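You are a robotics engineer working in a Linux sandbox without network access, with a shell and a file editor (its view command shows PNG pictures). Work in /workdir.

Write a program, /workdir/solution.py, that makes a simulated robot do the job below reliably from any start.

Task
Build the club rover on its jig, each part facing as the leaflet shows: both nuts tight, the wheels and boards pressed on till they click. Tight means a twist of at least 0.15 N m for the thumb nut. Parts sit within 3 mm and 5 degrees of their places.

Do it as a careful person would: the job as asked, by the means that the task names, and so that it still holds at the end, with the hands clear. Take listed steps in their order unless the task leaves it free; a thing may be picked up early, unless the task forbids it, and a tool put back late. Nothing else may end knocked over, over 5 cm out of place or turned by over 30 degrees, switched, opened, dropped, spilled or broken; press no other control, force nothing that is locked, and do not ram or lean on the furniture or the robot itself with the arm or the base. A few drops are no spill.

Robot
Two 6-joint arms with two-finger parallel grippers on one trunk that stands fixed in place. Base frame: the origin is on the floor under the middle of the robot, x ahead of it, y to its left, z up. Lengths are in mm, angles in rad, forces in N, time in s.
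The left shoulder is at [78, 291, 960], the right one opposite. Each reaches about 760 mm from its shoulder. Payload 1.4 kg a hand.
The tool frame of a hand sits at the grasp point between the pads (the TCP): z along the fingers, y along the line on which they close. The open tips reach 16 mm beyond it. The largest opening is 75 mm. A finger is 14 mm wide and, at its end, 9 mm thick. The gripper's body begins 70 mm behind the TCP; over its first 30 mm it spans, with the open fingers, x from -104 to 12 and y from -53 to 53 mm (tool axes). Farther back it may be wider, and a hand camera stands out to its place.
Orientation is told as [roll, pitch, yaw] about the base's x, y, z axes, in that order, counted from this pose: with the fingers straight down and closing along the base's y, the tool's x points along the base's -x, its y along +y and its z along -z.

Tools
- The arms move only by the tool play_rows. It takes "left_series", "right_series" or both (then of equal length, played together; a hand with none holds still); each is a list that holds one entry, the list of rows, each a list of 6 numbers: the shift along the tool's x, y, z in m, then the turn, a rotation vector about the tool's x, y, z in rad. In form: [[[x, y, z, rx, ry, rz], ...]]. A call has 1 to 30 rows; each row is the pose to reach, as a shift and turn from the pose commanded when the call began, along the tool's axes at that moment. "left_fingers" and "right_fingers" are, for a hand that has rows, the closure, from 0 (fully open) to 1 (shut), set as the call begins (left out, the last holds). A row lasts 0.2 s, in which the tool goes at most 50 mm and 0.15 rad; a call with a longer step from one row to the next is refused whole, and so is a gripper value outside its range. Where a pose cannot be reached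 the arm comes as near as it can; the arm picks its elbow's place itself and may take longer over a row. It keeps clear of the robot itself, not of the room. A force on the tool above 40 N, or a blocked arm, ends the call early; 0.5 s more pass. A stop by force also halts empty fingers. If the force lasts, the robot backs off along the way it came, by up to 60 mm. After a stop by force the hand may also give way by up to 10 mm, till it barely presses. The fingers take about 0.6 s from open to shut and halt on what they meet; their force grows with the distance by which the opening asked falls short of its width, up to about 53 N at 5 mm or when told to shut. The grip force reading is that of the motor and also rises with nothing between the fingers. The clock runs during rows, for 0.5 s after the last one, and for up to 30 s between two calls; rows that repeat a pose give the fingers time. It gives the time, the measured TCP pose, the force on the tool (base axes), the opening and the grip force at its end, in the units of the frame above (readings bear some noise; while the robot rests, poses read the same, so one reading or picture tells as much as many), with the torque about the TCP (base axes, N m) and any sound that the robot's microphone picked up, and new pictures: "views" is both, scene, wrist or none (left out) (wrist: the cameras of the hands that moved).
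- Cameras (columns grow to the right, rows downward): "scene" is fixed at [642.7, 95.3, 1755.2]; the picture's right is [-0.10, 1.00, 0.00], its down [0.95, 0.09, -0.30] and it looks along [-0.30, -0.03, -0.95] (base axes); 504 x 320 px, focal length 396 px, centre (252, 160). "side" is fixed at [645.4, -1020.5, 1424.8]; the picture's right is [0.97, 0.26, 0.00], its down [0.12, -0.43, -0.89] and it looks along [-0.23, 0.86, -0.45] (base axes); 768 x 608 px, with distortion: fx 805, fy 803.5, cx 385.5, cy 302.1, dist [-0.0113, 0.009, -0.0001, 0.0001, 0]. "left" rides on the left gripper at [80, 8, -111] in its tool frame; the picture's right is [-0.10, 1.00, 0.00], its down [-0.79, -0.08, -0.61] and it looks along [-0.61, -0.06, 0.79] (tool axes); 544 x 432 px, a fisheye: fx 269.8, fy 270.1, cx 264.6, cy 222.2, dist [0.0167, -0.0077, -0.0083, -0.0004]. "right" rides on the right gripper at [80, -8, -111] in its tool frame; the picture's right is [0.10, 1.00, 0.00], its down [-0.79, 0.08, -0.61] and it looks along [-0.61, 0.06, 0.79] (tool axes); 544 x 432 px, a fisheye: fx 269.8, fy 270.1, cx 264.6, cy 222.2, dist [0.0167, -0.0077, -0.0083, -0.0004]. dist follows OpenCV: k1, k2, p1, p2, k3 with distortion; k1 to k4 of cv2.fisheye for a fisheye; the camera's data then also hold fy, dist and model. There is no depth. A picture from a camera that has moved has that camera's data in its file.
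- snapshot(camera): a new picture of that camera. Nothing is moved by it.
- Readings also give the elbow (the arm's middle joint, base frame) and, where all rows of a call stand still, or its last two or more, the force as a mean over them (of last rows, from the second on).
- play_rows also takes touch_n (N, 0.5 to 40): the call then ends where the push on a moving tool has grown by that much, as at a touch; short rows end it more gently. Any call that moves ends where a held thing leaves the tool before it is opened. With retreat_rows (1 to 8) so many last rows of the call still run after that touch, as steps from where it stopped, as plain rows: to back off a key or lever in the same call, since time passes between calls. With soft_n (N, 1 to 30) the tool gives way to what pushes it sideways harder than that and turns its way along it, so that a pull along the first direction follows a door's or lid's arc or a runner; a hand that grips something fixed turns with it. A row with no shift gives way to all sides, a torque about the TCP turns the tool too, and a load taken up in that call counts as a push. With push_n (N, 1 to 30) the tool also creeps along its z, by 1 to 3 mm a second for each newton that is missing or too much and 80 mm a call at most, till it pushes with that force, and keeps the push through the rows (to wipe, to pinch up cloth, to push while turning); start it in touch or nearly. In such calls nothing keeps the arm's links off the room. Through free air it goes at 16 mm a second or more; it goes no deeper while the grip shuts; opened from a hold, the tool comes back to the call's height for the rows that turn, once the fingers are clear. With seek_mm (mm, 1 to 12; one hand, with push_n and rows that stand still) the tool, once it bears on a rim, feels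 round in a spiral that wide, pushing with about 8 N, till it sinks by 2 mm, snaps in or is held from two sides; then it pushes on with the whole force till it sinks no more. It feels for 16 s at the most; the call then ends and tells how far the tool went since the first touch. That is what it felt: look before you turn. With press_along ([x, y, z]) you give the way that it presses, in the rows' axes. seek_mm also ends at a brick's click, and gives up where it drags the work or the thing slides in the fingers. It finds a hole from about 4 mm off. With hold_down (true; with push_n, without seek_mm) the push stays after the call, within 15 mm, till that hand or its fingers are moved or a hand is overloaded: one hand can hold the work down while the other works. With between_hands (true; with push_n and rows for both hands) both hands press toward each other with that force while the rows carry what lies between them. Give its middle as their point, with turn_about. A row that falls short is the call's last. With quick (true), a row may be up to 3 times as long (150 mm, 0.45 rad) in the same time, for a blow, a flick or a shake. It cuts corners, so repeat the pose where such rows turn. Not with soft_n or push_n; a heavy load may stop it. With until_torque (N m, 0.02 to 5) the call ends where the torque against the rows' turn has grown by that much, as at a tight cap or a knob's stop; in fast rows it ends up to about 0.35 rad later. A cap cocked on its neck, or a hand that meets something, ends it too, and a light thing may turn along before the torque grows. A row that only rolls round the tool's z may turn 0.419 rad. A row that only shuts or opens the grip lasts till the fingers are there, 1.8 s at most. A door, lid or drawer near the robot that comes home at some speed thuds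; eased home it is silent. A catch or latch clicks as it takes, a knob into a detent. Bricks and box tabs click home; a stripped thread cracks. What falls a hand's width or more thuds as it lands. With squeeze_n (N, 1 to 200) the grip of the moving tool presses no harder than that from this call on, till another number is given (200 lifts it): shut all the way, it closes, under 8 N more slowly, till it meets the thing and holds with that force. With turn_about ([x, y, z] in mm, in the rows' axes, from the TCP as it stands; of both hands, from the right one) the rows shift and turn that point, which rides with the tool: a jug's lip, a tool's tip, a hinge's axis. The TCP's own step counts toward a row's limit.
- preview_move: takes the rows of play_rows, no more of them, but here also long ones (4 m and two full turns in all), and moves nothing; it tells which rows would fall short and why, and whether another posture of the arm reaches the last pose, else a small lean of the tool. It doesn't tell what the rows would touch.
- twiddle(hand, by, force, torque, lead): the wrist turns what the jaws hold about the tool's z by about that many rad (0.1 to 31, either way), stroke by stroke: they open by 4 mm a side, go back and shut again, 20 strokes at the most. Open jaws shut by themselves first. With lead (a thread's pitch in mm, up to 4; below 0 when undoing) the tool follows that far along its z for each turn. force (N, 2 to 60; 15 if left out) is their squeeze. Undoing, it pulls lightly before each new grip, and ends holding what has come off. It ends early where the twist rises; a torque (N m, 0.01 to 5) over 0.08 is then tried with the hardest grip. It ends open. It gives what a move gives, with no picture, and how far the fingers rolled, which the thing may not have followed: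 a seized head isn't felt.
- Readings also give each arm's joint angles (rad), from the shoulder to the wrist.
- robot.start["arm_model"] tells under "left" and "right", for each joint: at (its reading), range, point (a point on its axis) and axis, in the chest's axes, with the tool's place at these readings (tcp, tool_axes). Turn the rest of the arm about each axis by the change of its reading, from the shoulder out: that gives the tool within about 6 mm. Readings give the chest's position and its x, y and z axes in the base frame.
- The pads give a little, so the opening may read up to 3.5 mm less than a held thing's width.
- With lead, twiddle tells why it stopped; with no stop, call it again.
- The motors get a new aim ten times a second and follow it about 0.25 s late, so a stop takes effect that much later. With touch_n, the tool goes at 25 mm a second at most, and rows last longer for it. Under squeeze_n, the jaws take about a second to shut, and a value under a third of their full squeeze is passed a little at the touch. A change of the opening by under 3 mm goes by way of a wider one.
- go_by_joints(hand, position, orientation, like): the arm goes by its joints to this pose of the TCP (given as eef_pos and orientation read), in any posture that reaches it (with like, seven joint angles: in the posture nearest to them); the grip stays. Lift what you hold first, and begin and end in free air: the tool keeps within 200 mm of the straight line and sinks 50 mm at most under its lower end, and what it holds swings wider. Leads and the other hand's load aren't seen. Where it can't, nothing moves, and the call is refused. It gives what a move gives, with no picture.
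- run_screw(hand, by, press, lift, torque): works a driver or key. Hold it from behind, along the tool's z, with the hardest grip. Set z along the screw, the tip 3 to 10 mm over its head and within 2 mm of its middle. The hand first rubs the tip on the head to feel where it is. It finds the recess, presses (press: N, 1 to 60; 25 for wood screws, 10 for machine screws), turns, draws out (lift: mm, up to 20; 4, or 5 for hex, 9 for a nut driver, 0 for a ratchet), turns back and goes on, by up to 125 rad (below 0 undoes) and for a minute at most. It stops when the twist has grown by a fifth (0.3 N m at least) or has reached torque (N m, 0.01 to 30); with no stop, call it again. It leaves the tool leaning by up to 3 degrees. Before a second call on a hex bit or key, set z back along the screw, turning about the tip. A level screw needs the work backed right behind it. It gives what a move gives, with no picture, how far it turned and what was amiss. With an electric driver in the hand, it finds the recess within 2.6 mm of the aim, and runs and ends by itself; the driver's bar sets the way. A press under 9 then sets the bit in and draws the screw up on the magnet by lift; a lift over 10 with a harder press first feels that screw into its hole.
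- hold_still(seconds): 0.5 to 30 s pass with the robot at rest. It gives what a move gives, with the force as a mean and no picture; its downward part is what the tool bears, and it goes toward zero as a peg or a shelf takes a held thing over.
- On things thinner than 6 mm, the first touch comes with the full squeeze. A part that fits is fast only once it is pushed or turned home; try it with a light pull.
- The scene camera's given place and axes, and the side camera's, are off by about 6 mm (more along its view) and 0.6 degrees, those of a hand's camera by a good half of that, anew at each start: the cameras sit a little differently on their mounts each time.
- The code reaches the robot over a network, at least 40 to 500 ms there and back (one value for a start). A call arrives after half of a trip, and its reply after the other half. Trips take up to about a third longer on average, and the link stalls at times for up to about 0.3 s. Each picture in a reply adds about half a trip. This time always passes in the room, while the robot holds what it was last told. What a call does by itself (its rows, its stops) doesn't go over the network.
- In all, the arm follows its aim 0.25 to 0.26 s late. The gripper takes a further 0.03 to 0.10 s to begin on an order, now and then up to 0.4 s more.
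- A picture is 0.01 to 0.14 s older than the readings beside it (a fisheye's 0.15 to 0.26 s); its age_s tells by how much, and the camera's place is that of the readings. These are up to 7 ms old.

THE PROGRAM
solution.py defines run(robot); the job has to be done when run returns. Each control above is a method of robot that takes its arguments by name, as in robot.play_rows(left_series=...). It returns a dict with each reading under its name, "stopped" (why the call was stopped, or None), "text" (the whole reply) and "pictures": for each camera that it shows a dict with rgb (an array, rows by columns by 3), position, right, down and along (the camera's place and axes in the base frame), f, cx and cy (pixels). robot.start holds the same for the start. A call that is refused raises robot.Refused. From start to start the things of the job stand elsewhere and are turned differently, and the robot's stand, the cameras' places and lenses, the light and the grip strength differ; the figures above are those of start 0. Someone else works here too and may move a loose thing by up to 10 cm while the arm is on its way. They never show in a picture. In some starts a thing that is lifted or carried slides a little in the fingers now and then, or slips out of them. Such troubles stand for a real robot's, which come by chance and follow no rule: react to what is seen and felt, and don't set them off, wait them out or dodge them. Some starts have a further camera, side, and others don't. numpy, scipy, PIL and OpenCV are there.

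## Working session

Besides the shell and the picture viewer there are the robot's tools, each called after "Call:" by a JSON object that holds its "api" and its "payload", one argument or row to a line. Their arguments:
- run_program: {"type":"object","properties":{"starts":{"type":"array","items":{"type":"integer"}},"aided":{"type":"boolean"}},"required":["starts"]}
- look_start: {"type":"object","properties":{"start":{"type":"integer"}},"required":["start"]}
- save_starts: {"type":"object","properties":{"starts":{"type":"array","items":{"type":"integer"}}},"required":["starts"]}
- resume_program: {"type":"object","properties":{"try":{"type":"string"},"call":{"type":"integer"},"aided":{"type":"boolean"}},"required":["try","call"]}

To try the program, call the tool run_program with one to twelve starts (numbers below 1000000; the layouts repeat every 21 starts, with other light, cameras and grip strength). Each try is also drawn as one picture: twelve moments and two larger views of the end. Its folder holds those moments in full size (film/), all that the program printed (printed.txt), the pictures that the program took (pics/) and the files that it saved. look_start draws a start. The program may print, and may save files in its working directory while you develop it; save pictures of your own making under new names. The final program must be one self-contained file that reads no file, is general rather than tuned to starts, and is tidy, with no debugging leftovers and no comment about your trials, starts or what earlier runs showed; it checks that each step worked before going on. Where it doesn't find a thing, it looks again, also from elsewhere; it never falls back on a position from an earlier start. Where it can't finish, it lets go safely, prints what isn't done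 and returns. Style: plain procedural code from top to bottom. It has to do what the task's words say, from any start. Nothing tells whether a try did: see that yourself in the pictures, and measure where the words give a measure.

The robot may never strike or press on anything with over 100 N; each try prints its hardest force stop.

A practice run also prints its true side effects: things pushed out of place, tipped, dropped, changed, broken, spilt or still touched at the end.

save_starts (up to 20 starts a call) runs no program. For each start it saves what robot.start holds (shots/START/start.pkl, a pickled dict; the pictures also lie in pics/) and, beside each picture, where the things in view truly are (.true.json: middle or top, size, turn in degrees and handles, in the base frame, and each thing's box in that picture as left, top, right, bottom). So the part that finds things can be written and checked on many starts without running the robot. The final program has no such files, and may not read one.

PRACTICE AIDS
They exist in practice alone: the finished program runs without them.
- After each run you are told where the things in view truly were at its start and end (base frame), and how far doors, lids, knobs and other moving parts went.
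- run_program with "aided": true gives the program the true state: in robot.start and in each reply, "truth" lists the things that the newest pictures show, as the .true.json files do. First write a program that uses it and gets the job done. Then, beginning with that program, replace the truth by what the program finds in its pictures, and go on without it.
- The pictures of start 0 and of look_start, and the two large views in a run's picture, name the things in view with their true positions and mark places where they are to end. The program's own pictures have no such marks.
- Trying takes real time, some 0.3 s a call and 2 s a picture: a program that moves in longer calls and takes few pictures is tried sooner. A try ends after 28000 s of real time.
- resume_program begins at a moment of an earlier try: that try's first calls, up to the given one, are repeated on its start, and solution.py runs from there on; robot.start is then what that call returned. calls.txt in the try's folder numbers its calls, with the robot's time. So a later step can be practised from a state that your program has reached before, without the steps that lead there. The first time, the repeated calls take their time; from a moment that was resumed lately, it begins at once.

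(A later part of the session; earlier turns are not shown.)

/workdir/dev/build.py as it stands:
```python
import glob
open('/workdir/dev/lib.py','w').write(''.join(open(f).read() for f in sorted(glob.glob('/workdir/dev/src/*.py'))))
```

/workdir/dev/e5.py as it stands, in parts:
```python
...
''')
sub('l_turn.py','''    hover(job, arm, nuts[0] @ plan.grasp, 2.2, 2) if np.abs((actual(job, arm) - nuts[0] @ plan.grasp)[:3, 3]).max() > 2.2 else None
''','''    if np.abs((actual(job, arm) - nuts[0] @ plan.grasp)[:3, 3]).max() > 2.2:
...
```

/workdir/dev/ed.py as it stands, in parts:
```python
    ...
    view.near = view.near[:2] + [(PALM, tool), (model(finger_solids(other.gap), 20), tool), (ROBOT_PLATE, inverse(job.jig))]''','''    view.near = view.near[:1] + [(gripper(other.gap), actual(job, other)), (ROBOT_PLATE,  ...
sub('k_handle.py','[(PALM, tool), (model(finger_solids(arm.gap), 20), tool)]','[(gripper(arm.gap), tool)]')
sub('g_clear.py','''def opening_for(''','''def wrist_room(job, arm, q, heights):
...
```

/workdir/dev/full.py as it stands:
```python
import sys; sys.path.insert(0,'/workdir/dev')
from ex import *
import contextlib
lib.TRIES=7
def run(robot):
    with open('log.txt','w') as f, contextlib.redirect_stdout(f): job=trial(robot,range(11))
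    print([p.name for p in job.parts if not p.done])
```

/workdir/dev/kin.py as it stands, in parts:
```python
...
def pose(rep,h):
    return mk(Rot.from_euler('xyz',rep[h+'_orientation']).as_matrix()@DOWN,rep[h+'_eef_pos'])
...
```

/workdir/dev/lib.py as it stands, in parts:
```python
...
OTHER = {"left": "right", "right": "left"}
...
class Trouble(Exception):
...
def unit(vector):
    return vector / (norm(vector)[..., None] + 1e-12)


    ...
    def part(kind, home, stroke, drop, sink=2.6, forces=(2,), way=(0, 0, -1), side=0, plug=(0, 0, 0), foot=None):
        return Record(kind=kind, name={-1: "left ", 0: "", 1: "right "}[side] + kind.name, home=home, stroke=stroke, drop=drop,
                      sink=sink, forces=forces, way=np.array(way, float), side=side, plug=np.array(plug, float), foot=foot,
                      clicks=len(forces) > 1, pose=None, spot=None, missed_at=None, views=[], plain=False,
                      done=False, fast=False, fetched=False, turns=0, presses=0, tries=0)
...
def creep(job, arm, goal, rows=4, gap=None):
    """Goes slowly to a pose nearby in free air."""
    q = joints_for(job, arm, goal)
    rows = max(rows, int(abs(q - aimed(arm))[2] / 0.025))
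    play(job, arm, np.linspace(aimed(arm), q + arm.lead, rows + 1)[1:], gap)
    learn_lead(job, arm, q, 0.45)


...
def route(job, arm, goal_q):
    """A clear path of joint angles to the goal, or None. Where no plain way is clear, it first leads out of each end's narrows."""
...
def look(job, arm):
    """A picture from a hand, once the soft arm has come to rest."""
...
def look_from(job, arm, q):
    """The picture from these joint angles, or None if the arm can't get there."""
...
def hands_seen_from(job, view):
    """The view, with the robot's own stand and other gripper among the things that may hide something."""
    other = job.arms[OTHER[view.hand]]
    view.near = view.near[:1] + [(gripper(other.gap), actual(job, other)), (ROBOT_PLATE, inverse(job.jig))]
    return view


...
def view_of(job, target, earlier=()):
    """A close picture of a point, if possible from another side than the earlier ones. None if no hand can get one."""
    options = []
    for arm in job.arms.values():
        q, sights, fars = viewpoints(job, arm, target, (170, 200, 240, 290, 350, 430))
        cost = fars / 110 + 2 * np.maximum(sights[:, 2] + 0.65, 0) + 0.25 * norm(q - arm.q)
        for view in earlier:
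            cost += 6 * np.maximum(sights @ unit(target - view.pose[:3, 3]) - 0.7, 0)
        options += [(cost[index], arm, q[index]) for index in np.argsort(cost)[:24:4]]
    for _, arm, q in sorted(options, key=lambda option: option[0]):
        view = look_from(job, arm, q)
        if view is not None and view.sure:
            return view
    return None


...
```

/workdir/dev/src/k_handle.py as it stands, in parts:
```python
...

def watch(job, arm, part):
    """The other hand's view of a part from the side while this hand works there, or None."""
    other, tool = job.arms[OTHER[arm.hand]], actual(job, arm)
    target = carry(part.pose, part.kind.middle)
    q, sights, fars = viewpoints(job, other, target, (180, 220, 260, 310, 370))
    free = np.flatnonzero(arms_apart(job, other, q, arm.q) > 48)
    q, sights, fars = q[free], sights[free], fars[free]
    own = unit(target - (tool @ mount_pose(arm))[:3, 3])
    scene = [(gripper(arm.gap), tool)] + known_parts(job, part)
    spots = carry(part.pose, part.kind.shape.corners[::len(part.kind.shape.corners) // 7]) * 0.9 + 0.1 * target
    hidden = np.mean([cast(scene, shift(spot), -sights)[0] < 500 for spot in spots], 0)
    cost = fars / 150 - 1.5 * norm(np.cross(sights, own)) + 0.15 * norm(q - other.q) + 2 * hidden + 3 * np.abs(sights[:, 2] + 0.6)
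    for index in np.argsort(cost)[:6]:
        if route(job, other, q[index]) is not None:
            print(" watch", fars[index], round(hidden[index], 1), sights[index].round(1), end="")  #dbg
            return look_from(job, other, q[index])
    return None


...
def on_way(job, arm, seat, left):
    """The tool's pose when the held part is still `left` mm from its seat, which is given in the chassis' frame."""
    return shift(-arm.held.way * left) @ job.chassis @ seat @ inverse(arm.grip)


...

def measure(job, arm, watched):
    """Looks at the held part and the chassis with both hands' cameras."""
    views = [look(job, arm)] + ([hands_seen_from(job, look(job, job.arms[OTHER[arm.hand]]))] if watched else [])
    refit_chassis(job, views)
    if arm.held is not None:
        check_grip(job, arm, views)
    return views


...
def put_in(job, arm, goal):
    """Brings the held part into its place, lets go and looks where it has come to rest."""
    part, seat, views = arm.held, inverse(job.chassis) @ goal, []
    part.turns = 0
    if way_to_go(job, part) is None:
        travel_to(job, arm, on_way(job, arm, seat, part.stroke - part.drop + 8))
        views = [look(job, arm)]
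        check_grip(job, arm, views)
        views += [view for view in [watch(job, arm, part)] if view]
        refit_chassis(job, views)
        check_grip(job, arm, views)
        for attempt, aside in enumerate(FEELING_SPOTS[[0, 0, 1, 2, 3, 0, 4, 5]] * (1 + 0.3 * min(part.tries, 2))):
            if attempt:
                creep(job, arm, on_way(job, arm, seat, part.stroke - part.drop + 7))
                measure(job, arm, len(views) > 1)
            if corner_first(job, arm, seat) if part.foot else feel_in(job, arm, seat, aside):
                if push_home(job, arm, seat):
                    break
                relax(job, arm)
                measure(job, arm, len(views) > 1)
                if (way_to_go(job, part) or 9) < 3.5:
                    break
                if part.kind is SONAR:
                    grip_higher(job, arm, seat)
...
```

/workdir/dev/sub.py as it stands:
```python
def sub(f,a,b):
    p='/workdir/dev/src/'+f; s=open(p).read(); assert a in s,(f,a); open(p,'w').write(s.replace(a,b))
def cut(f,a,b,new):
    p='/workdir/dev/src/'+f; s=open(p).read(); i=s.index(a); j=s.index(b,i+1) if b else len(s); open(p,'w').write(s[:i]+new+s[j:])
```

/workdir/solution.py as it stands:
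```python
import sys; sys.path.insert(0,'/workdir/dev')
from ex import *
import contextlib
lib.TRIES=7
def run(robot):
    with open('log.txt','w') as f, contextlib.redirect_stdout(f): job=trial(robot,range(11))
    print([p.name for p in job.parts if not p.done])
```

```bash
cd /workdir/dev; export OMP_NUM_THREADS=1 OPENBLAS_NUM_THREADS=1; for d in ../runs/055_*; do stat -c '%y %n' $d/solution.py $d/ck_0.pkl $d/log.txt | cut -c12-19,36-; done; python3 - <<'E'
from sub import *
sub('k_handle.py','''def watch(job, arm, part):
    """The other hand's view of a part from the side while this hand works there, or None."""''','''def watch(job, arm, part, earlier=()):
    """A list of the other hand's view of a part while this hand works there, from another side than the earlier ones. It may be empty."""''')
sub('k_handle.py','''    for index in np.argsort(cost)[:6]:
        if route(job, other, q[index]) is not None:''','''    for view in earlier:
        cost += 6 * np.maximum(sights @ unit(target - view.pose[:3, 3]) - 0.8, 0)
    for index in np.argsort(cost)[:6]:
        if route(job, other, q[index]) is not None:''')
sub('k_handle.py','''            return look_from(job, other, q[index])
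    return None
''','''            return [view for view in [look_from(job, other, q[index])] if view]
    return []
''')
sub('k_handle.py','''        views += [view for view in [watch(job, arm, part)] if view]
''','''        views += watch(job, arm, part)
''')
sub('l_turn.py','''    views += [view for view in [watch(job, arm, part)] if view]
''','''    views += watch(job, arm, part)
''')
sub('k_handle.py','''def measure(job, arm, watched):
    """Looks at the held part and the chassis with both hands' cameras."""
    views = [look(job, arm)] + ([hands_seen_from(job, look(job, job.arms[OTHER[arm.hand]]))] if watched else [])
''','''def measure(job, arm, watched, anew=False):
    """Looks at the held part and the chassis with both hands' cameras, and if told to also from a new side."""
    views = [look(job, arm)] + ([hands_seen_from(job, look(job, job.arms[OTHER[arm.hand]]))] if watched else [])
    views += watch(job, arm, arm.held, views[1:]) if anew else []
''')
sub('k_handle.py','''                creep(job, arm, on_way(job, arm, seat, part.stroke - part.drop + 7))
                measure(job, arm, len(views) > 1)
''','''                creep(job, arm, on_way(job, arm, seat, part.stroke - part.drop + 7))
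                views = measure(job, arm, len(views) > 1, attempt % 3 == 2)
''')
E
python3 build.py; cat src/e_calib.py
```

```text
01:03:03 ../runs/055_start274/solution.py
01:05:58 ../runs/055_start274/ck_0.pkl
01:40:54 ../runs/055_start274/log.txt
01:03:39 ../runs/055_start278/solution.py
01:07:01 ../runs/055_start278/ck_0.pkl
01:34:35 ../runs/055_start278/log.txt
01:03:02 ../runs/055_start284/solution.py
01:06:01 ../runs/055_start284/ck_0.pkl
01:34:48 ../runs/055_start284/log.txt
01:03:03 ../runs/055_start289/solution.py
01:06:16 ../runs/055_start289/ck_0.pkl
01:30:15 ../runs/055_start289/log.txt
01:03:00 ../runs/055_start291/solution.py
01:05:46 ../runs/055_start291/ck_0.pkl
01:40:30 ../runs/055_start291/log.txt
01:03:38 ../runs/055_start353/solution.py
01:07:15 ../runs/055_start353/ck_0.pkl
01:44:18 ../runs/055_start353/log.txt


# ---------------------------------------------------------------- where the hands truly are
#
# The readings miss the true pose by degrees. For each arm a Kalman filter learns the errors from the poses at which
# its camera sees the bench: stand (6), joint zeros (6), sag (3), camera mount (6) and a local remainder (6).

STAND, ZEROS, SAG, MOUNT, LOCAL = slice(0, 6), slice(6, 12), slice(12, 15), slice(15, 21), slice(21, 27)
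LOCAL_DOUBT = np.array([0.8] * 3 + [0.0025] * 3)
FIRST_DOUBT = np.r_[12, 12, 4, 0.01, 0.015, 0.02, [0.035] * 6, [0.015] * 3, [2.5] * 3, [0.006] * 3, LOCAL_DOUBT]
SURPRISE_DOUBT = np.r_[np.zeros(LOCAL.start), [3] * 3, [0.015] * 3]
SIGHT_DOUBT = np.array([0.15] * 3 + [0.0006] * 3)


def stand_pose(job, arm, errors):
    foot = shift(ARM_FOOT[arm.hand])
    return inverse(job.jig) @ foot @ from_step(errors[STAND]) @ inverse(foot)


def joint_errors(q, errors):
    upper, fore = np.sin(q[..., 1]), np.sin(q[..., 1] + q[..., 2] - 0.24)
    hand = np.sin(q[..., 1:4].sum(-1))
    sag = np.zeros(q.shape)
    sag[..., 1:4] = np.stack([0.6 * upper + 0.4 * fore, fore + 0.5 * hand, hand], -1) * errors[SAG]
    return errors[ZEROS] + sag


def true_tool(job, arm, q, errors=None):
    """Where the tool is when the joints read q."""
    errors = arm.errors if errors is None else errors
    return stand_pose(job, arm, errors) @ tool_pose(arm.hand, q + joint_errors(q, errors)) @ from_step(errors[LOCAL])


def solve(job, arm, tools):
    """The joint readings at which the tool truly is at these poses, and the room left to the limits."""
    wanted = inverse(stand_pose(job, arm, arm.errors)) @ tools @ inverse(from_step(arm.errors[LOCAL]))
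    true_q, room = joint_angles(arm.hand, wanted)
    q = true_q - joint_errors(true_q - joint_errors(true_q, arm.errors), arm.errors)
    return q, np.minimum(room, joint_angles(arm.hand, tool_pose(arm.hand, q))[1] - (q[..., 2] < 0.3))


def mount_pose(arm, errors=None):
    return arm.mount @ from_step((arm.errors if errors is None else errors)[MOUNT])


def expected_camera(job, arm):
    """The camera's pose by the filter, and how each error would move it."""
    def camera(errors):
        return true_tool(job, arm, arm.q, errors) @ mount_pose(arm, errors)
    sizes = FIRST_DOUBT / 100
    pose = camera(arm.errors)
    return pose, (to_step(inverse(pose) @ np.array([camera(arm.errors + step) for step in np.diag(sizes)])) / sizes[:, None]).T


def learn(arm, slopes, surprise, noise):
    gain = arm.doubt @ slopes.T @ np.linalg.inv(slopes @ arm.doubt @ slopes.T + noise)
    arm.errors = arm.errors + gain @ surprise
    arm.doubt = arm.doubt - gain @ slopes @ arm.doubt


def forget_locally(arm):
    """The local remainder fades as the arm moves on."""
    keep = np.ones(len(FIRST_DOUBT))
    keep[LOCAL] = 0.9 * np.exp(-norm(arm.q - arm.q_seen) / 0.4)
    arm.errors, arm.q_seen = arm.errors * keep, arm.q
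    arm.doubt = arm.doubt * np.outer(keep, keep) + np.diag((1.00002 - keep ** 2) * FIRST_DOUBT ** 2)


def painted_points(view, scene, pitch):
    """Points of the first model of a scene as a grid of pixels sees them, with their paints and pixels."""
    pixels = pixel_grid(view, pitch)
    ways = rays(view, pixels)
    depth, paint, thing, _ = cast(scene + view.near, view.pose, ways)
    seen = thing == 0
    return carry(view.pose, ways[seen] * depth[seen, None]), paint[seen], pixels[seen]


def colour_match(view, points, paint, poses):
    """How well painted points match the picture at each pose of a stack."""
    pixels = project(view, carry(inverse(view.pose) @ poses, points))
    return np.where(in_picture(view, pixels), likeness(tone(sample(view.image, pixels)), paint), 0.4).mean(-1)


def balance_colours(view, scene):
    """Evens out the camera's exposure and cast by the green mat, or by whatever else is known."""
    _, paint, pixels = painted_points(view, scene, 9)
    seen = view.rgb[pixels[:, 1], pixels[:, 0]] + 1.0
    ratio = COLOURS[paint] / seen
    on_mat = (paint == PAINT_INDEX["mat"]) & (seen[:, 1] > 1.1 * seen[:, 0]) & (seen[:, 1] > seen[:, 2])
    if on_mat.sum() > 30:
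        set_gain(view, np.median(ratio[on_mat], 0))
    elif len(ratio) > 30:
        set_gain(view, view.gain * np.median(ratio[:, 1]) / view.gain[1])


def find_jig(picture):
    """The jig's pose in the base frame from the fixed camera overhead, and how well it matches."""
    view = new_view(picture, camera_pose(picture))
    set_gain(view, 125 / view.rgb.mean((0, 1)) ** 0.5 / view.rgb.mean() ** 0.5)
    floor = np.mgrid[-420:421:28, -200:201:20].reshape(2, -1).T
    floor = np.r_[floor, np.mgrid[-50:51:12, -80:81:14].reshape(2, -1).T, np.mgrid[225:300:14, -70:91:20].reshape(2, -1).T]
    ways = np.c_[floor, np.full(len(floor), -5000)]
    depth, paint, _, _ = cast([(SETTING, EYE)], shift(0, 0, MAT + 5000), unit(ways))
    points = unit(ways) * depth[:, None] + (0, 0, MAT + 5000)
    best, spans = np.array([480.0, 30, -np.pi / 2]), np.array([160, 260, 1.3])
    for counts in ((9, 14, 19), (7, 7, 7), (7, 7, 7)):
        tried = best + np.stack(np.meshgrid(*[np.linspace(-1, 1, n) for n in counts]), -1).reshape(-1, 3) * spans
        poses = turn(2, tried[:, 2])
        poses[:, :2, 3] = tried[:, :2]
        chosen = colour_match(view, points, paint, poses).argmax()
        best, spans, jig = tried[chosen], 2.4 * spans / np.array(counts), poses[chosen]
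        balance_colours(view, [(SETTING, jig)])
    found = fit_edges(SETTING, jig, [view], [], (15, 15, 0.01, 1e-5, 1e-5, 0.05), (6, 3, 2))
    return found.pose, found.score


def aim_roughly(view, setting, doubt):
    """Turns a view's camera to where the bench's colours match best."""
    for span in (3 * doubt, 0.8 * doubt):
        points, paint, _ = painted_points(view, [(setting, EYE)], 14)
        if len(points) < 30:
            return
        turns = np.tile(EYE, (7 ** 3, 1, 1))
        turns[:, :3, :3] = Rotation.from_rotvec(np.mgrid[-1:1:7j, -1:1:7j, -1:1:7j].reshape(3, -1).T * span).as_matrix()
        match = colour_match(view, points, paint, view.pose @ inverse(turns) @ inverse(view.pose))
        place_view(view, view.pose @ turns[match.argmax()])
        balance_colours(view, [(setting, EYE)])


def place_view(view, pose):
    """Moves a view's camera, and with it the gripper in front of it."""
    view.near = [(shape, pose @ inverse(view.pose) @ at) for shape, at in view.near]
    view.pose = pose


def known_parts(job, but=None):
    return [(part.kind.shape, part.pose) for part in job.parts if part.pose is not None and part is not but]


def sight_bench(job, view, expected, doubt):
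    """Fits the bench to a picture whose camera is expected at a pose. `step` leads from there to where it truly is."""
    place_view(view, expected)
    angle = np.sqrt(np.diag(doubt)[3:].max() + np.diag(doubt)[:3].max() / 250 ** 2)
    if angle > 0.015:
        aim_roughly(view, job.setting, min(angle, 0.05))
    reaches = (10, 5, 2) if angle > 0.008 else (5, 2)
    found = fit_edges(job.setting, EYE, [view], known_parts(job), 4 * doubt, reaches, expected, view.pose @ inverse(expected))
    found.step = to_step(inverse(expected) @ inverse(found.pose) @ view.pose)
    found.news = found.information - np.linalg.inv(4 * doubt) + np.diag([1e-4] * 3 + [1.0] * 3)
    return found


def hand_view(job, arm, picture):
    """Places a hand camera's picture by the bench in it, and lets the arm's filter learn from that."""
    forget_locally(arm)
    expected, slopes = expected_camera(job, arm)
    view = new_view(picture, expected)
    view.hand, view.near = arm.hand, [(gripper(arm.gap), expected @ inverse(mount_pose(arm)))]
    set_gain(view, arm.gain)
    balance_colours(view, [(job.setting, EYE)] + known_parts(job))
    found = sight_bench(job, view, expected, slopes @ arm.doubt @ slopes.T)
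    if found.score < 0.32:
        wider = arm.doubt + np.diag(SURPRISE_DOUBT ** 2)
        anew = sight_bench(job, view, expected, slopes @ wider @ slopes.T)
        print(" [anew", round(found.score, 2), round(anew.score, 2), anew.count, anew.step.round(2), end="]")  #dbg
        if anew.score > max(0.34, 1.3 * found.score) and anew.score * anew.count > 30:
            found, arm.doubt = anew, wider
    view.score = found.score  #dbg
    view.sure = found.score > 0.25 and found.score * found.count > 30
    if view.sure:
        learn(arm, slopes, np.linalg.solve(found.news, found.information @ found.step), 12 * np.linalg.inv(found.news) + np.diag(SIGHT_DOUBT ** 2))
        arm.gain = view.gain
    place_view(view, true_tool(job, arm, arm.q) @ mount_pose(arm))
    return view


def calibrate_mount(arm, views):
    """Learns how the camera sits on the gripper from the open fingers in its pictures."""
    palm = model([box("grey", (-104, 7), 130, (-111, -38.4))])
    seen = [Record(**{**vars(view), "pose": mount_pose(arm), "near": [(palm, EYE)]}) for view in views]
    found = fit_edges(model(finger_solids(arm.gap), 1.5), EYE, seen, [], np.diag(FIRST_DOUBT[MOUNT] ** 2), (12, 6, 3, 2), seen[0].pose)
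    if found.score > 0.3:
        step = to_step(inverse(seen[0].pose) @ inverse(found.pose) @ seen[0].pose)
        noise = np.linalg.inv(found.information) * len(views) + np.diag(SIGHT_DOUBT ** 2)
        learn(arm, np.eye(len(FIRST_DOUBT))[MOUNT], step, noise)
    return found.score > 0.3


def new_arm(reply, hand):
    read = read_pose(reply, hand)
    q = joint_angles(hand, read)[0]
    return Record(hand=hand, aim=read, lost=True, q=q, q_seen=q, gap=reply[hand + "_finger_gap"], held=None, grip=None, width=0,
                  lead=np.zeros(6), errors=np.zeros(len(FIRST_DOUBT)), doubt=np.diag(FIRST_DOUBT ** 2), gain=np.ones(3),
                  mount=inverse(read) @ camera_pose(reply["pictures"][hand]))
```

```bash
cd /workdir; cp dev/full.py solution.py; cd dev; python3 -c "import ex"
```

```text
(no output)
```

Call:
{"api": "run_program", "payload": {
  "starts": [437,426,424,423,435,420]
}}

```text
start 437: the program ran to its end; ended at 1757 s after 773 calls; force stops 0; side effects: none; picture: runs/056_start437/film.png
truly, at the start (base frame, mm): battery holder middle [728.0, 178.0, 761.0], turned 95.0 degrees; gear motor middle [486.0, 132.0, 761.0], turned 36.0 degrees; gear motor middle [264.0, -90.0, 761.0], turned 53.0 degrees; motor clamp middle [556.0, 208.0, 762.0], turned -135.0 degrees; thumb nut middle [481.0, 49.0, 757.0], turned 173.0 degrees; thumb nut middle [698.0, 13.0, 747.0], turned -151.0 degrees; drive wheel middle [587.0, 36.0, 778.0], turned 135.0 degrees; drive wheel middle [360.0, -191.0, 778.0], turned -45.0 degrees; controller board middle [485.0, -164.0, 762.0], turned 7.0 degrees; line sensor middle [347.0, -322.0, 762.0], turned -4.0 degrees; sonar module middle [292.0, -12.0, 758.0], turned 6.0 degrees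; rover chassis middle [428.0, -32.0, 787.0], turned -135.0 degrees; green work board middle [421.0, -25.0, 757.0], turned -135.0 degrees; knurled nut middle [194.0, -399.0, 757.0], turned 135.0 degrees; rover leaflet middle [630.0, -234.0, 873.0], turned -135.0 degrees
truly, at the end (base frame, mm): battery holder middle [462.0, -65.0, 784.0], turned 45.0 degrees; gear motor middle [498.0, -26.0, 785.0], turned 44.0 degrees; gear motor middle [423.0, -102.0, 785.0], turned 46.0 degrees; motor clamp middle [467.0, -71.0, 800.0], turned -134.0 degrees; thumb nut middle [448.0, -90.0, 811.0], turned 143.0 degrees; thumb nut middle [486.0, -52.0, 811.0], turned 114.0 degrees; drive wheel middle [525.0, -29.0, 785.0], turned 93.0 degrees; drive wheel middle [426.0, -128.0, 785.0], turned 133.0 degrees; controller board middle [414.0, -17.0, 789.0], turned -135.0 degrees; line sensor middle [364.0, 32.0, 779.0], turned -135.0 degrees; sonar module middle [383.0, 13.0, 792.0], turned -135.0 degrees; class computer middle [213.0, -552.0, 777.0], turned -45.0 degrees; repair board middle [280.0, -570.0, 745.0], turned -45.0 degrees; knurled nut middle [194.0, -399.0, 757.0], turned 135.0 degrees; air duct middle [406.0, -618.0, 757.0], turned -45.0 degrees; fan middle [319.0, -694.0, 757.0], turned -33.0 degrees
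[]

start 426: the program ran to its end; ended at 1448 s after 690 calls; force stops 1, the hardest at 40 N; side effects: none; picture: runs/056_start426/film.png
truly, at the start (base frame, mm): battery holder middle [554.0, 268.0, 757.0], turned -10.0 degrees; gear motor middle [556.0, 132.0, 761.0], turned 39.0 degrees; gear motor middle [335.0, -90.0, 761.0], turned 50.0 degrees; motor clamp middle [626.0, 208.0, 762.0], turned -135.0 degrees; thumb nut middle [619.0, 95.0, 757.0], turned 94.0 degrees; thumb nut middle [774.0, 225.0, 747.0], turned 104.0 degrees; drive wheel middle [657.0, 36.0, 778.0], turned 135.0 degrees; drive wheel middle [431.0, -191.0, 778.0], turned -45.0 degrees; controller board middle [259.0, -43.0, 756.0], turned -28.0 degrees; line sensor middle [377.0, -339.0, 762.0], turned -21.0 degrees; sonar module middle [474.0, -152.0, 758.0], turned 38.0 degrees; rover chassis middle [499.0, -32.0, 787.0], turned -135.0 degrees; green work board middle [492.0, -25.0, 757.0], turned -135.0 degrees; knurled nut middle [264.0, -399.0, 757.0], turned 135.0 degrees; rover leaflet middle [669.0, -257.0, 873.0], turned -133.0 degrees
truly, at the end (base frame, mm): battery holder middle [533.0, -65.0, 784.0], turned -135.0 degrees; gear motor middle [570.0, -26.0, 785.0], turned 44.0 degrees; gear motor middle [494.0, -102.0, 785.0], turned 46.0 degrees; motor clamp middle [539.0, -70.0, 800.0], turned -134.0 degrees; thumb nut middle [519.0, -90.0, 811.0], turned 42.0 degrees; thumb nut middle [787.0, 228.0, 747.0], turned 86.0 degrees; drive wheel middle [596.0, -29.0, 785.0], turned -41.0 degrees; drive wheel middle [497.0, -128.0, 785.0], turned 132.0 degrees; controller board middle [485.0, -17.0, 789.0], turned -135.0 degrees; line sensor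 middle [435.0, 32.0, 779.0], turned -135.0 degrees; sonar module middle [454.0, 13.0, 792.0], turned -136.0 degrees; class computer middle [284.0, -552.0, 777.0], turned -45.0 degrees; knurled nut middle [264.0, -399.0, 757.0], turned 135.0 degrees; repair board middle [351.0, -570.0, 745.0], turned -45.0 degrees; fan middle [390.0, -694.0, 757.0], turned -33.0 degrees; air duct middle [476.0, -618.0, 757.0], turned -45.0 degrees
truly, parts that move: brown mailer front wall turns from 90 (shut) to 0 (open) degrees: 0 at the start, 0 to 0 on the way, 0 at the end; brown mailer right front ear turns from 90 (shut) to 0 (open) degrees: -0 at the start, -0 to -0 on the way, -0 at the end; brown mailer left front ear turns from 90 (shut) to 0 (open) degrees: -0 at the start, -0 to -0 on the way, -0 at the end
['left thumb nut']

start 424: the program ran to its end; ended at 1232 s after 504 calls; force stops 0; side effects: none; picture: runs/056_start424/film.png
truly, at the start (base frame, mm): battery holder middle [513.0, 68.0, 760.0], turned -48.0 degrees; gear motor middle [486.0, 132.0, 761.0], turned 36.0 degrees; gear motor middle [264.0, -90.0, 761.0], turned 53.0 degrees; motor clamp middle [556.0, 208.0, 762.0], turned -135.0 degrees; thumb nut middle [448.0, 239.0, 747.0], turned 104.0 degrees; thumb nut middle [576.0, -70.0, 757.0], turned 77.0 degrees; drive wheel middle [587.0, 36.0, 778.0], turned 135.0 degrees; drive wheel middle [360.0, -191.0, 778.0], turned -45.0 degrees; controller board middle [538.0, -112.0, 762.0], turned 59.0 degrees; line sensor middle [194.0, -252.0, 762.0], turned -17.0 degrees; sonar module middle [287.0, 17.0, 758.0], turned -113.0 degrees; rover chassis middle [428.0, -32.0, 787.0], turned -135.0 degrees; green work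 board middle [421.0, -25.0, 757.0], turned -135.0 degrees; rover leaflet middle [566.0, -304.0, 873.0], turned -138.0 degrees; knurled nut middle [194.0, -399.0, 757.0], turned 135.0 degrees
truly, at the end (base frame, mm): battery holder middle [461.0, -66.0, 784.0], turned -135.0 degrees; gear motor middle [498.0, -27.0, 785.0], turned 44.0 degrees; gear motor middle [423.0, -102.0, 785.0], turned 45.0 degrees; motor clamp middle [467.0, -71.0, 800.0], turned -134.0 degrees; thumb nut middle [486.0, -52.0, 811.0], turned 72.0 degrees; thumb nut middle [448.0, -90.0, 811.0], turned 62.0 degrees; drive wheel middle [524.0, -29.0, 785.0], turned -41.0 degrees; drive wheel middle [425.0, -128.0, 785.0], turned 130.0 degrees; controller board middle [413.0, -17.0, 789.0], turned -135.0 degrees; line sensor middle [364.0, 32.0, 779.0], turned -135.0 degrees; sonar module middle [383.0, 13.0, 792.0], turned -134.0 degrees; class computer middle [213.0, -552.0, 777.0], turned -45.0 degrees; repair board middle [280.0, -570.0, 745.0], turned -45.0 degrees; knurled nut middle [194.0, -399.0, 757.0], turned 135.0 degrees; fan middle [319.0, -694.0, 757.0], turned -33.0 degrees; air duct middle [406.0, -618.0, 757.0], turned -45.0 degrees
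[]

start 423: the program ran to its end; ended at 1381 s after 566 calls; force stops 0; side effects: none; picture: runs/056_start423/film.png
truly, at the start (base frame, mm): battery holder middle [512.0, 205.0, 760.0], turned 107.0 degrees; gear motor middle [556.0, 132.0, 761.0], turned 41.0 degrees; gear motor middle [335.0, -90.0, 761.0], turned 48.0 degrees; motor clamp middle [626.0, 208.0, 762.0], turned -135.0 degrees; thumb nut middle [655.0, 296.0, 757.0], turned -50.0 degrees; thumb nut middle [744.0, 226.0, 757.0], turned -60.0 degrees; drive wheel middle [657.0, 36.0, 778.0], turned 135.0 degrees; drive wheel middle [431.0, -191.0, 778.0], turned -45.0 degrees; controller board middle [274.0, -35.0, 756.0], turned 120.0 degrees; line sensor middle [493.0, -227.0, 762.0], turned -141.0 degrees; sonar module middle [449.0, -333.0, 747.0], turned -117.0 degrees; rover chassis middle [499.0, -32.0, 787.0], turned -135.0 degrees; green work board middle [492.0, -25.0, 757.0], turned -135.0 degrees; knurled nut middle [264.0, -399.0, 757.0], turned 135.0 degrees; rover leaflet middle [715.0, -206.0, 873.0], turned -138.0 degrees
truly, at the end (base frame, mm): battery holder middle [533.0, -66.0, 784.0], turned 45.0 degrees; gear motor middle [569.0, -27.0, 785.0], turned 44.0 degrees; gear motor middle [494.0, -102.0, 785.0], turned 45.0 degrees; motor clamp middle [540.0, -71.0, 800.0], turned -134.0 degrees; thumb nut middle [520.0, -90.0, 811.0], turned -117.0 degrees; thumb nut middle [558.0, -52.0, 811.0], turned -173.0 degrees; drive wheel middle [596.0, -30.0, 785.0], turned -36.0 degrees; drive wheel middle [497.0, -128.0, 785.0], turned -43.0 degrees; controller board middle [485.0, -18.0, 789.0], turned -135.0 degrees; line sensor middle [436.0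, 31.0, 779.0], turned -135.0 degrees; sonar module middle [455.0, 12.0, 792.0], turned -134.0 degrees; class computer middle [284.0, -552.0, 777.0], turned -45.0 degrees; knurled nut middle [264.0, -399.0, 757.0], turned 135.0 degrees; repair board middle [351.0, -570.0, 745.0], turned -45.0 degrees; fan middle [390.0, -694.0, 757.0], turned -33.0 degrees; air duct middle [476.0, -618.0, 757.0], turned -45.0 degrees
truly, parts that move: brown mailer front wall turns from 90 (shut) to 0 (open) degrees: 0 at the start, 0 to 0 on the way, 0 at the end; brown mailer right front ear turns from 90 (shut) to 0 (open) degrees: -0 at the start, -0 to -0 on the way, -0 at the end; brown mailer left front ear turns from 90 (shut) to 0 (open) degrees: -0 at the start, -0 to -0 on the way, -0 at the end
[]

start 435: the program ran to its end; ended at 2308 s after 955 calls; force stops 0; side effects: none; picture: runs/056_start435/film.png
truly, at the start (base frame, mm): battery holder middle [320.0, 44.0, 759.0], turned -56.0 degrees; gear motor middle [363.0, 132.0, 761.0], turned 131.0 degrees; gear motor middle [585.0, -89.0, 761.0], turned 138.0 degrees; motor clamp middle [287.0, 202.0, 762.0], turned -45.0 degrees; thumb nut middle [501.0, 325.0, 749.0], turned 6.0 degrees; thumb nut middle [250.0, 319.0, 749.0], turned -90.0 degrees; drive wheel middle [459.0, 233.0, 778.0], turned -135.0 degrees; drive wheel middle [686.0, 7.0, 778.0], turned 45.0 degrees; controller board middle [527.0, -163.0, 756.0], turned 84.0 degrees; line sensor middle [455.0, -54.0, 762.0], turned -67.0 degrees; sonar module middle [601.0, -5.0, 758.0], turned -122.0 degrees; red banana plug middle [325.0, 410.0, 746.0], turned 139.0 degrees; rover chassis middle [527.0, 74.0, 787.0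], turned -45.0 degrees; red banana plug middle [297.0, 438.0, 746.0], turned 162.0 degrees; yellow banana plug middle [280.0, 455.0, 746.0], turned -50.0 degrees; green work board middle [520.0, 68.0, 757.0], turned -45.0 degrees
truly, at the end (base frame, mm): battery holder middle [560.0, 109.0, 784.0], turned 135.0 degrees; gear motor middle [521.0, 145.0, 785.0], turned 135.0 degrees; gear motor middle [596.0, 71.0, 785.0], turned 136.0 degrees; motor clamp middle [567.0, 115.0, 800.0], turned -45.0 degrees; thumb nut middle [585.0, 96.0, 811.0], turned -70.0 degrees; thumb nut middle [546.0, 134.0, 811.0], turned 13.0 degrees; drive wheel middle [523.0, 171.0, 785.0], turned 121.0 degrees; drive wheel middle [623.0, 73.0, 785.0], turned 47.0 degrees; controller board middle [512.0, 61.0, 789.0], turned -44.0 degrees; line sensor middle [464.0, 11.0, 779.0], turned -44.0 degrees; sonar module middle [382.0, 229.0, 758.0], turned 151.0 degrees; black banana plug middle [206.0, 529.0, 746.0], turned 136.0 degrees; black banana plug middle [235.0, 501.0, 746.0], turned 157.0 degrees; yellow banana plug middle [252.0, 484.0, 746.0], turned 136.0 degrees; yellow banana plug middle [280.0, 455.0, 746.0], turned -50.0 degrees; red banana plug middle [297.0, 438.0, 746.0], turned 162.0 degrees
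['sonar']

start 420: the program ran to its end; ended at 1337 s after 577 calls; force stops 0; side effects: none; picture: runs/056_start420/film.png
truly, at the start (base frame, mm): battery holder middle [312.0, 62.0, 760.0], turned 10.0 degrees; gear motor middle [293.0, 203.0, 761.0], turned 131.0 degrees; gear motor middle [514.0, -18.0, 761.0], turned 139.0 degrees; motor clamp middle [216.0, 273.0, 762.0], turned -45.0 degrees; thumb nut middle [383.0, 204.0, 757.0], turned 180.0 degrees; thumb nut middle [276.0, 371.0, 757.0], turned -17.0 degrees; drive wheel middle [389.0, 304.0, 778.0], turned -135.0 degrees; drive wheel middle [615.0, 77.0, 778.0], turned 45.0 degrees; controller board middle [506.0, -144.0, 756.0], turned -137.0 degrees; line sensor middle [405.0, -60.0, 750.0], turned 138.0 degrees; sonar module middle [641.0, -141.0, 758.0], turned 148.0 degrees; rover chassis middle [456.0, 145.0, 787.0], turned -45.0 degrees; green work board middle [450.0, 139.0, 757.0], turned -45.0 degrees; rover leaflet middle [629.0, 374.0, 873.0], turned -52.0 degrees; red banana plug middle [255.0, 481.0, 746.0], turned 139.0 degrees; red banana plug middle [226.0, 509.0, 746.0], turned 162.0 degrees
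truly, at the end (base frame, mm): battery holder middle [490.0, 180.0, 784.0], turned -44.0 degrees; gear motor middle [451.0, 216.0, 785.0], turned 135.0 degrees; gear motor middle [526.0, 141.0, 785.0], turned 136.0 degrees; motor clamp middle [496.0, 186.0, 800.0], turned -45.0 degrees; thumb nut middle [515.0, 167.0, 811.0], turned 37.0 degrees; thumb nut middle [476.0, 205.0, 811.0], turned -163.0 degrees; drive wheel middle [453.0, 243.0, 785.0], turned 48.0 degrees; drive wheel middle [552.0, 144.0, 785.0], turned -137.0 degrees; controller board middle [442.0, 131.0, 789.0], turned -45.0 degrees; line sensor middle [393.0, 82.0, 779.0], turned -45.0 degrees; sonar module middle [412.0, 102.0, 792.0], turned -44.0 degrees; red banana plug middle [226.0, 509.0, 746.0], turned 162.0 degrees; yellow banana plug middle [209.0, 526.0, 746.0], turned -50.0 degrees; red banana plug middle [255.0, 481.0, 746.0], turned 139.0 degrees; yellow banana plug middle [181.0, 554.0, 746.0], turned 136.0 degrees; black banana plug middle [164.0, 571.0, 746.0], turned 157.0 degrees
[]
```

```bash
cd /workdir; sed -n '1,/CKPT E/p;/CKPT 4 /,/CKPT 5 /p' runs/056_start426/log.txt | cut -c1-330; echo ======; sed -n '/CKPT 10 /,$p' runs/056_start435/log.txt | cut -c1-260
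```

```text
leaflet [ 40. 180.] 2 2.92 0.16
CKPT 0 30 t 65.2
CKPT E 30 t 65.2
CKPT 4 157 t 345.7
## left thumb nut left 24.0 cY t53@135 LOOSE 0.1 9.8 t 345.7
 refit 0.74 [0.78 0.69 1.92] True [-0.  -0.2  0.1  0.   0.  -1.2] close [-1.4  0.9  2.4] 0.3  close [-2.3  2.9  2.1] -0.7  close [ 0.2 -0.1  1.9] 1.9  close [-1.3  1.3  1.7] 0.8 the fingers fall short of the left thumb nut; trying again
 closely left thumb nut [-377.   11.  747.] [0.78 2.14 1.51]
## left thumb nut left 24.0 cY t53@136 LOOSE 0.7 9.2 t 395.9
 refit 0.7 [0.6  0.53 2.24] True [-0.  -0.  -0.  -0.   0.  -0.3] close [-1.1  0.3  1. ] 3.1 gap 0.1 24.0
the left thumb nut is not between the fingers; trying again
 closely left thumb nut [-377.   14.  746.] [0.63 1.57 1.26]
## left thumb nut left 24.0 cX t55@125 LOOSE -1.6 11.1 t 431.5
 refit 0.66 [0.89 0.68 1.96] True [-0.5  0.7 -0.6 -2.6  0.6 -1. ]a pose is out of the left arm's reach; trying again
 closely left thumb nut [-384.   21.  746.] [0.72 2.4  1.34]
## left thumb nut left 24.0 cX t55@123 LOOSE -2.0 11.9 t 460.4
 refit 0.65 [0.89 0.7  1.78] True [ 0.  -0.3  0.1 -0.   0.  -0.4] close [ 0.1 -0.4  3.7] -1.2  close [-3.3  2.2 10.2] -5.3  close [-2.4  0.7  6.9] -1.6  >> 225 ['stopped in row 3 (left hand): the force on the tool passed its limit at 40 N (the readings are from after the stop); the commanded pose is now the mea']  close [ 1.  -0
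 >> 230 ['left hand out of reach, approached as far as the arm can: row 1 (row 1: the arm is stretched; short by 0.0 mm and 0.052 rad)']  [anew 0.04 0.37 85 [ 8.07 14.49  6.32 -0.03  0.01  0.01]] closely left thumb nut [-384.   20.  746.] [0.46 0.29 1.05]
 closely left thumb nut [-387.   20.  745.] [0.39 0.56 1.14]
 closely left thumb nut [-381.   17.  747.] [0.55 0.75 1.15]
## left thumb nut left 24.0 cY t54@131 LOOSE -0.3 10.8 t 515.0
 refit 0.39 [0.8  0.64 2.01] True [-0.1 -0.1  0.   0.  -0.  -0.3] close [-0.5  0.5  0.4] 3.1 gap 0.0 24.0
the left thumb nut is not between the fingers; trying again
 closely left thumb nut [-383.   18.  747.] [0.78 2.34 1.8 ]
## left thumb nut left 24.0 cX t56@125 LOOSE -0.5 11.1 t 555.0
 refit 0.64 [1.   0.19 1.57] True [-0.1  0.  -0.   0.   0.   0.3] close [-1.1  0.6  5.7] -1.4  close [-1.6  1.   4.1] -0.4  close [-1.3 -0.3  2. ] 2.0  close [-0.4  1.6  5.1] -1.4 the fingers fall short of the left thumb nut; trying again
 closely left thumb nut [-387.   22.  747.] [0.76 2.36 1.62]
## left thumb nut left 24.0 cX t59@106 LOOSE -0.3 11.0 t 606.0
 refit 0.69 [1.   0.64 1.3 ] True [ 0.1 -0.  -0.1 -0.   0.   0.4] close [-3.7 -0.8  2.5] 1.5  close [-3.5  0.2  3.4] 0.3  close [-2.1 -0.9  3.1] 0.8  close [-3.8  0.7  4.1] -0.6 the fingers fall short of the left thumb nut; trying again
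GAVE UP the left thumb nut could not be built in
CKPT 5 310 t 658.2
======
CKPT 10 773 t 1793.5
## sonar right 21.0 cX t35@103 LIFT 0.8 t 1793.5
 refit 0.52 [1.   0.58 1.41] True [ 0.2  0.3 -0.4 -0.   0.   0.2] close [0.8 0.7 0.5]  gap 19.8 21.0
 grip 0.39 149 [-0.6 -0.3 -0.4 -0.1 -0.9  1.5]
 grip 0.44 148 [ 0.5 -0.1 -1.2 -0.4 -0.3  0.6]
 closely sonar [-116. -100.  758.] [0.5  2.27 1.48]
## sonar left 45.1 cY t0@-104 LIFT 0.4 t 1843.7
 refit 0.47 [1.   0.48 2.3 ] True [-0.1  0.1 -0.2  0.   0.   0.1] close [-0.2  0.5 -0.3]  gap 43.7 45.1
 grip 0.42 201 [-0.3 -0.2  1.2  0.1  1.9 -0.1]
 grip 0.44 202 [-0.6 -0.1  1.   0.2 -1.8  0. ]
 closely sonar [-120.  -96.  758.] [0.52 2.98 1.67]
## sonar left 45.1 cX t0@-120 LIFT 0.5 t 1914.8
 refit 0.5 [1.   0.51 2.18] True [ 0.1  0.  -0.1 -0.   0.  -0. ] close [-0.3 -0.4  0.6]  gap 43.7 45.1
 grip 0.44 202 [-0.8 -0.4  1.7  0.   0.4  0.4]
 grip 0.46 201 [-0.6 -0.1  0.9  0.1 -0.5  0. ]
 closely sonar [-120.  -96.  758.] [0.52 3.06 1.76]
## sonar left 45.1 cX t0@-110 LIFT 0.5 t 1975.5
 refit 0.5 [1.   0.51 2.32] True [ 0.1 -0.  -0.1 -0.   0.   0.1] close [-0.8 -0.8  0.8]  gap 43.7 45.1
 grip 0.44 202 [-0.6 -0.1  1.4  0.   0.6  0.3]
 grip 0.44 200 [-0.4 -0.   0.6  0.1 -0.4  0.1]
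 closely sonar [-120.  -96.  758.] [0.54 3.11 1.81]
## sonar right 21.0 cY t10@-179 cX t53@154 7.7 t 2039.7
 refit 0.54 [1.   0.64 2.36] True [-0.  -0.  -0.  -0.  -0.  -0.1] close [-0.3 -0.  -0.2]  gap 19.7 21.0
## over to 13.4 cX t47@13 cY t15@1
 grip 0.58 210 [ 2.2  0.5 -0.6 -0.5 -0.6 -1. ]
 offered 0.57 118 [ 4.8  0.4 -4.4 -1.3 -0.3  1.4]
 offered 0.54 94 [ 1.3 -0.3 -2.4 -0.3  0.4  0.2]
 close [ 0.8 -0.4  1. ]  gap 12.0 13.4
 grip 0.6 134 [ 0.5 -0.6 -5.   0.9 -1.1  0.6]
 grip 0.42 137 [ 1.2  0.  -2.7  0.4  0.3  0.4]
 watch 310 0.0 [-0.3  0.8 -0.5] grip 0.36 421 [ 1.8  1.1 -0.7  0.2 -0.3  0.5]
a pose is out of the left arm's reach; trying again
 grip 0.44 151 [-1.1 -0.9  1.7 -0.3 -5.  -0.8]
 closely sonar [-220.    0.  766.] [0.55 3.02 1.61]
## sonar left 45.1 cX t0@-163 LIFT 0.6 t 2142.0
 refit 0.55 [1.   0.57 2.29] True [ 0.  -0.1 -0.1  0.   0.   0.2] close [-0.2 -0.6 -0.1]  gap 43.4 45.1
 grip 0.48 218 [-0.6 -0.3  1.6 -0.6 -0.5 -0.5]
 grip 0.47 214 [-0.9 -0.2  1.3 -0.3 -0.5 -0.2]
 closely sonar [-122.  -97.  758.] [0.46 2.77 1.82]
## sonar right 21.0 cY t5@-151 cZ t64@158 8.1 t 2208.9
 refit 0.5 [1.   0.62 2.28] True [ 0.1 -0.1 -0.1  0.  -0.   0.2] close [-0.  0. -1.]  gap 19.9 21.0
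## over to 13.4 cX t39@27 cY t15@1
 grip 0.52 212 [ 2.4  1.5 -0.3 -1.2  3.6  2. ]
 offered 0.49 115 [ 0.4  2.2 -3.1  1.3  1.  -1.8]
 offered 0.44 80 [ 1.7 -0.6 -4.6  0.5 -0.1 -0.2]
 close [ 0.1  0.3 -0.4]  gap 11.6 13.4
 grip 0.58 124 [ 0.  -0.7 -3.1  0.3 -1.9 -0.2]
a pose is out of the left arm's reach; trying again
 grip 0.44 122 [ 0.   0.   1.6 -0.2 -3.3  0.5]
GAVE UP the sonar could not be built in
CKPT 11 954 t 2305.0
DONE [('battery ', np.True_), ('left mot', np.True_), ('right mo', np.True_), ('clamp', np.True_), ('left thu', np.True_), ('right th', np.True_), ('left whe', True), ('right wh', True), ('controll', True), ('line sen', True), ('sonar', False)] t 2308.4
```

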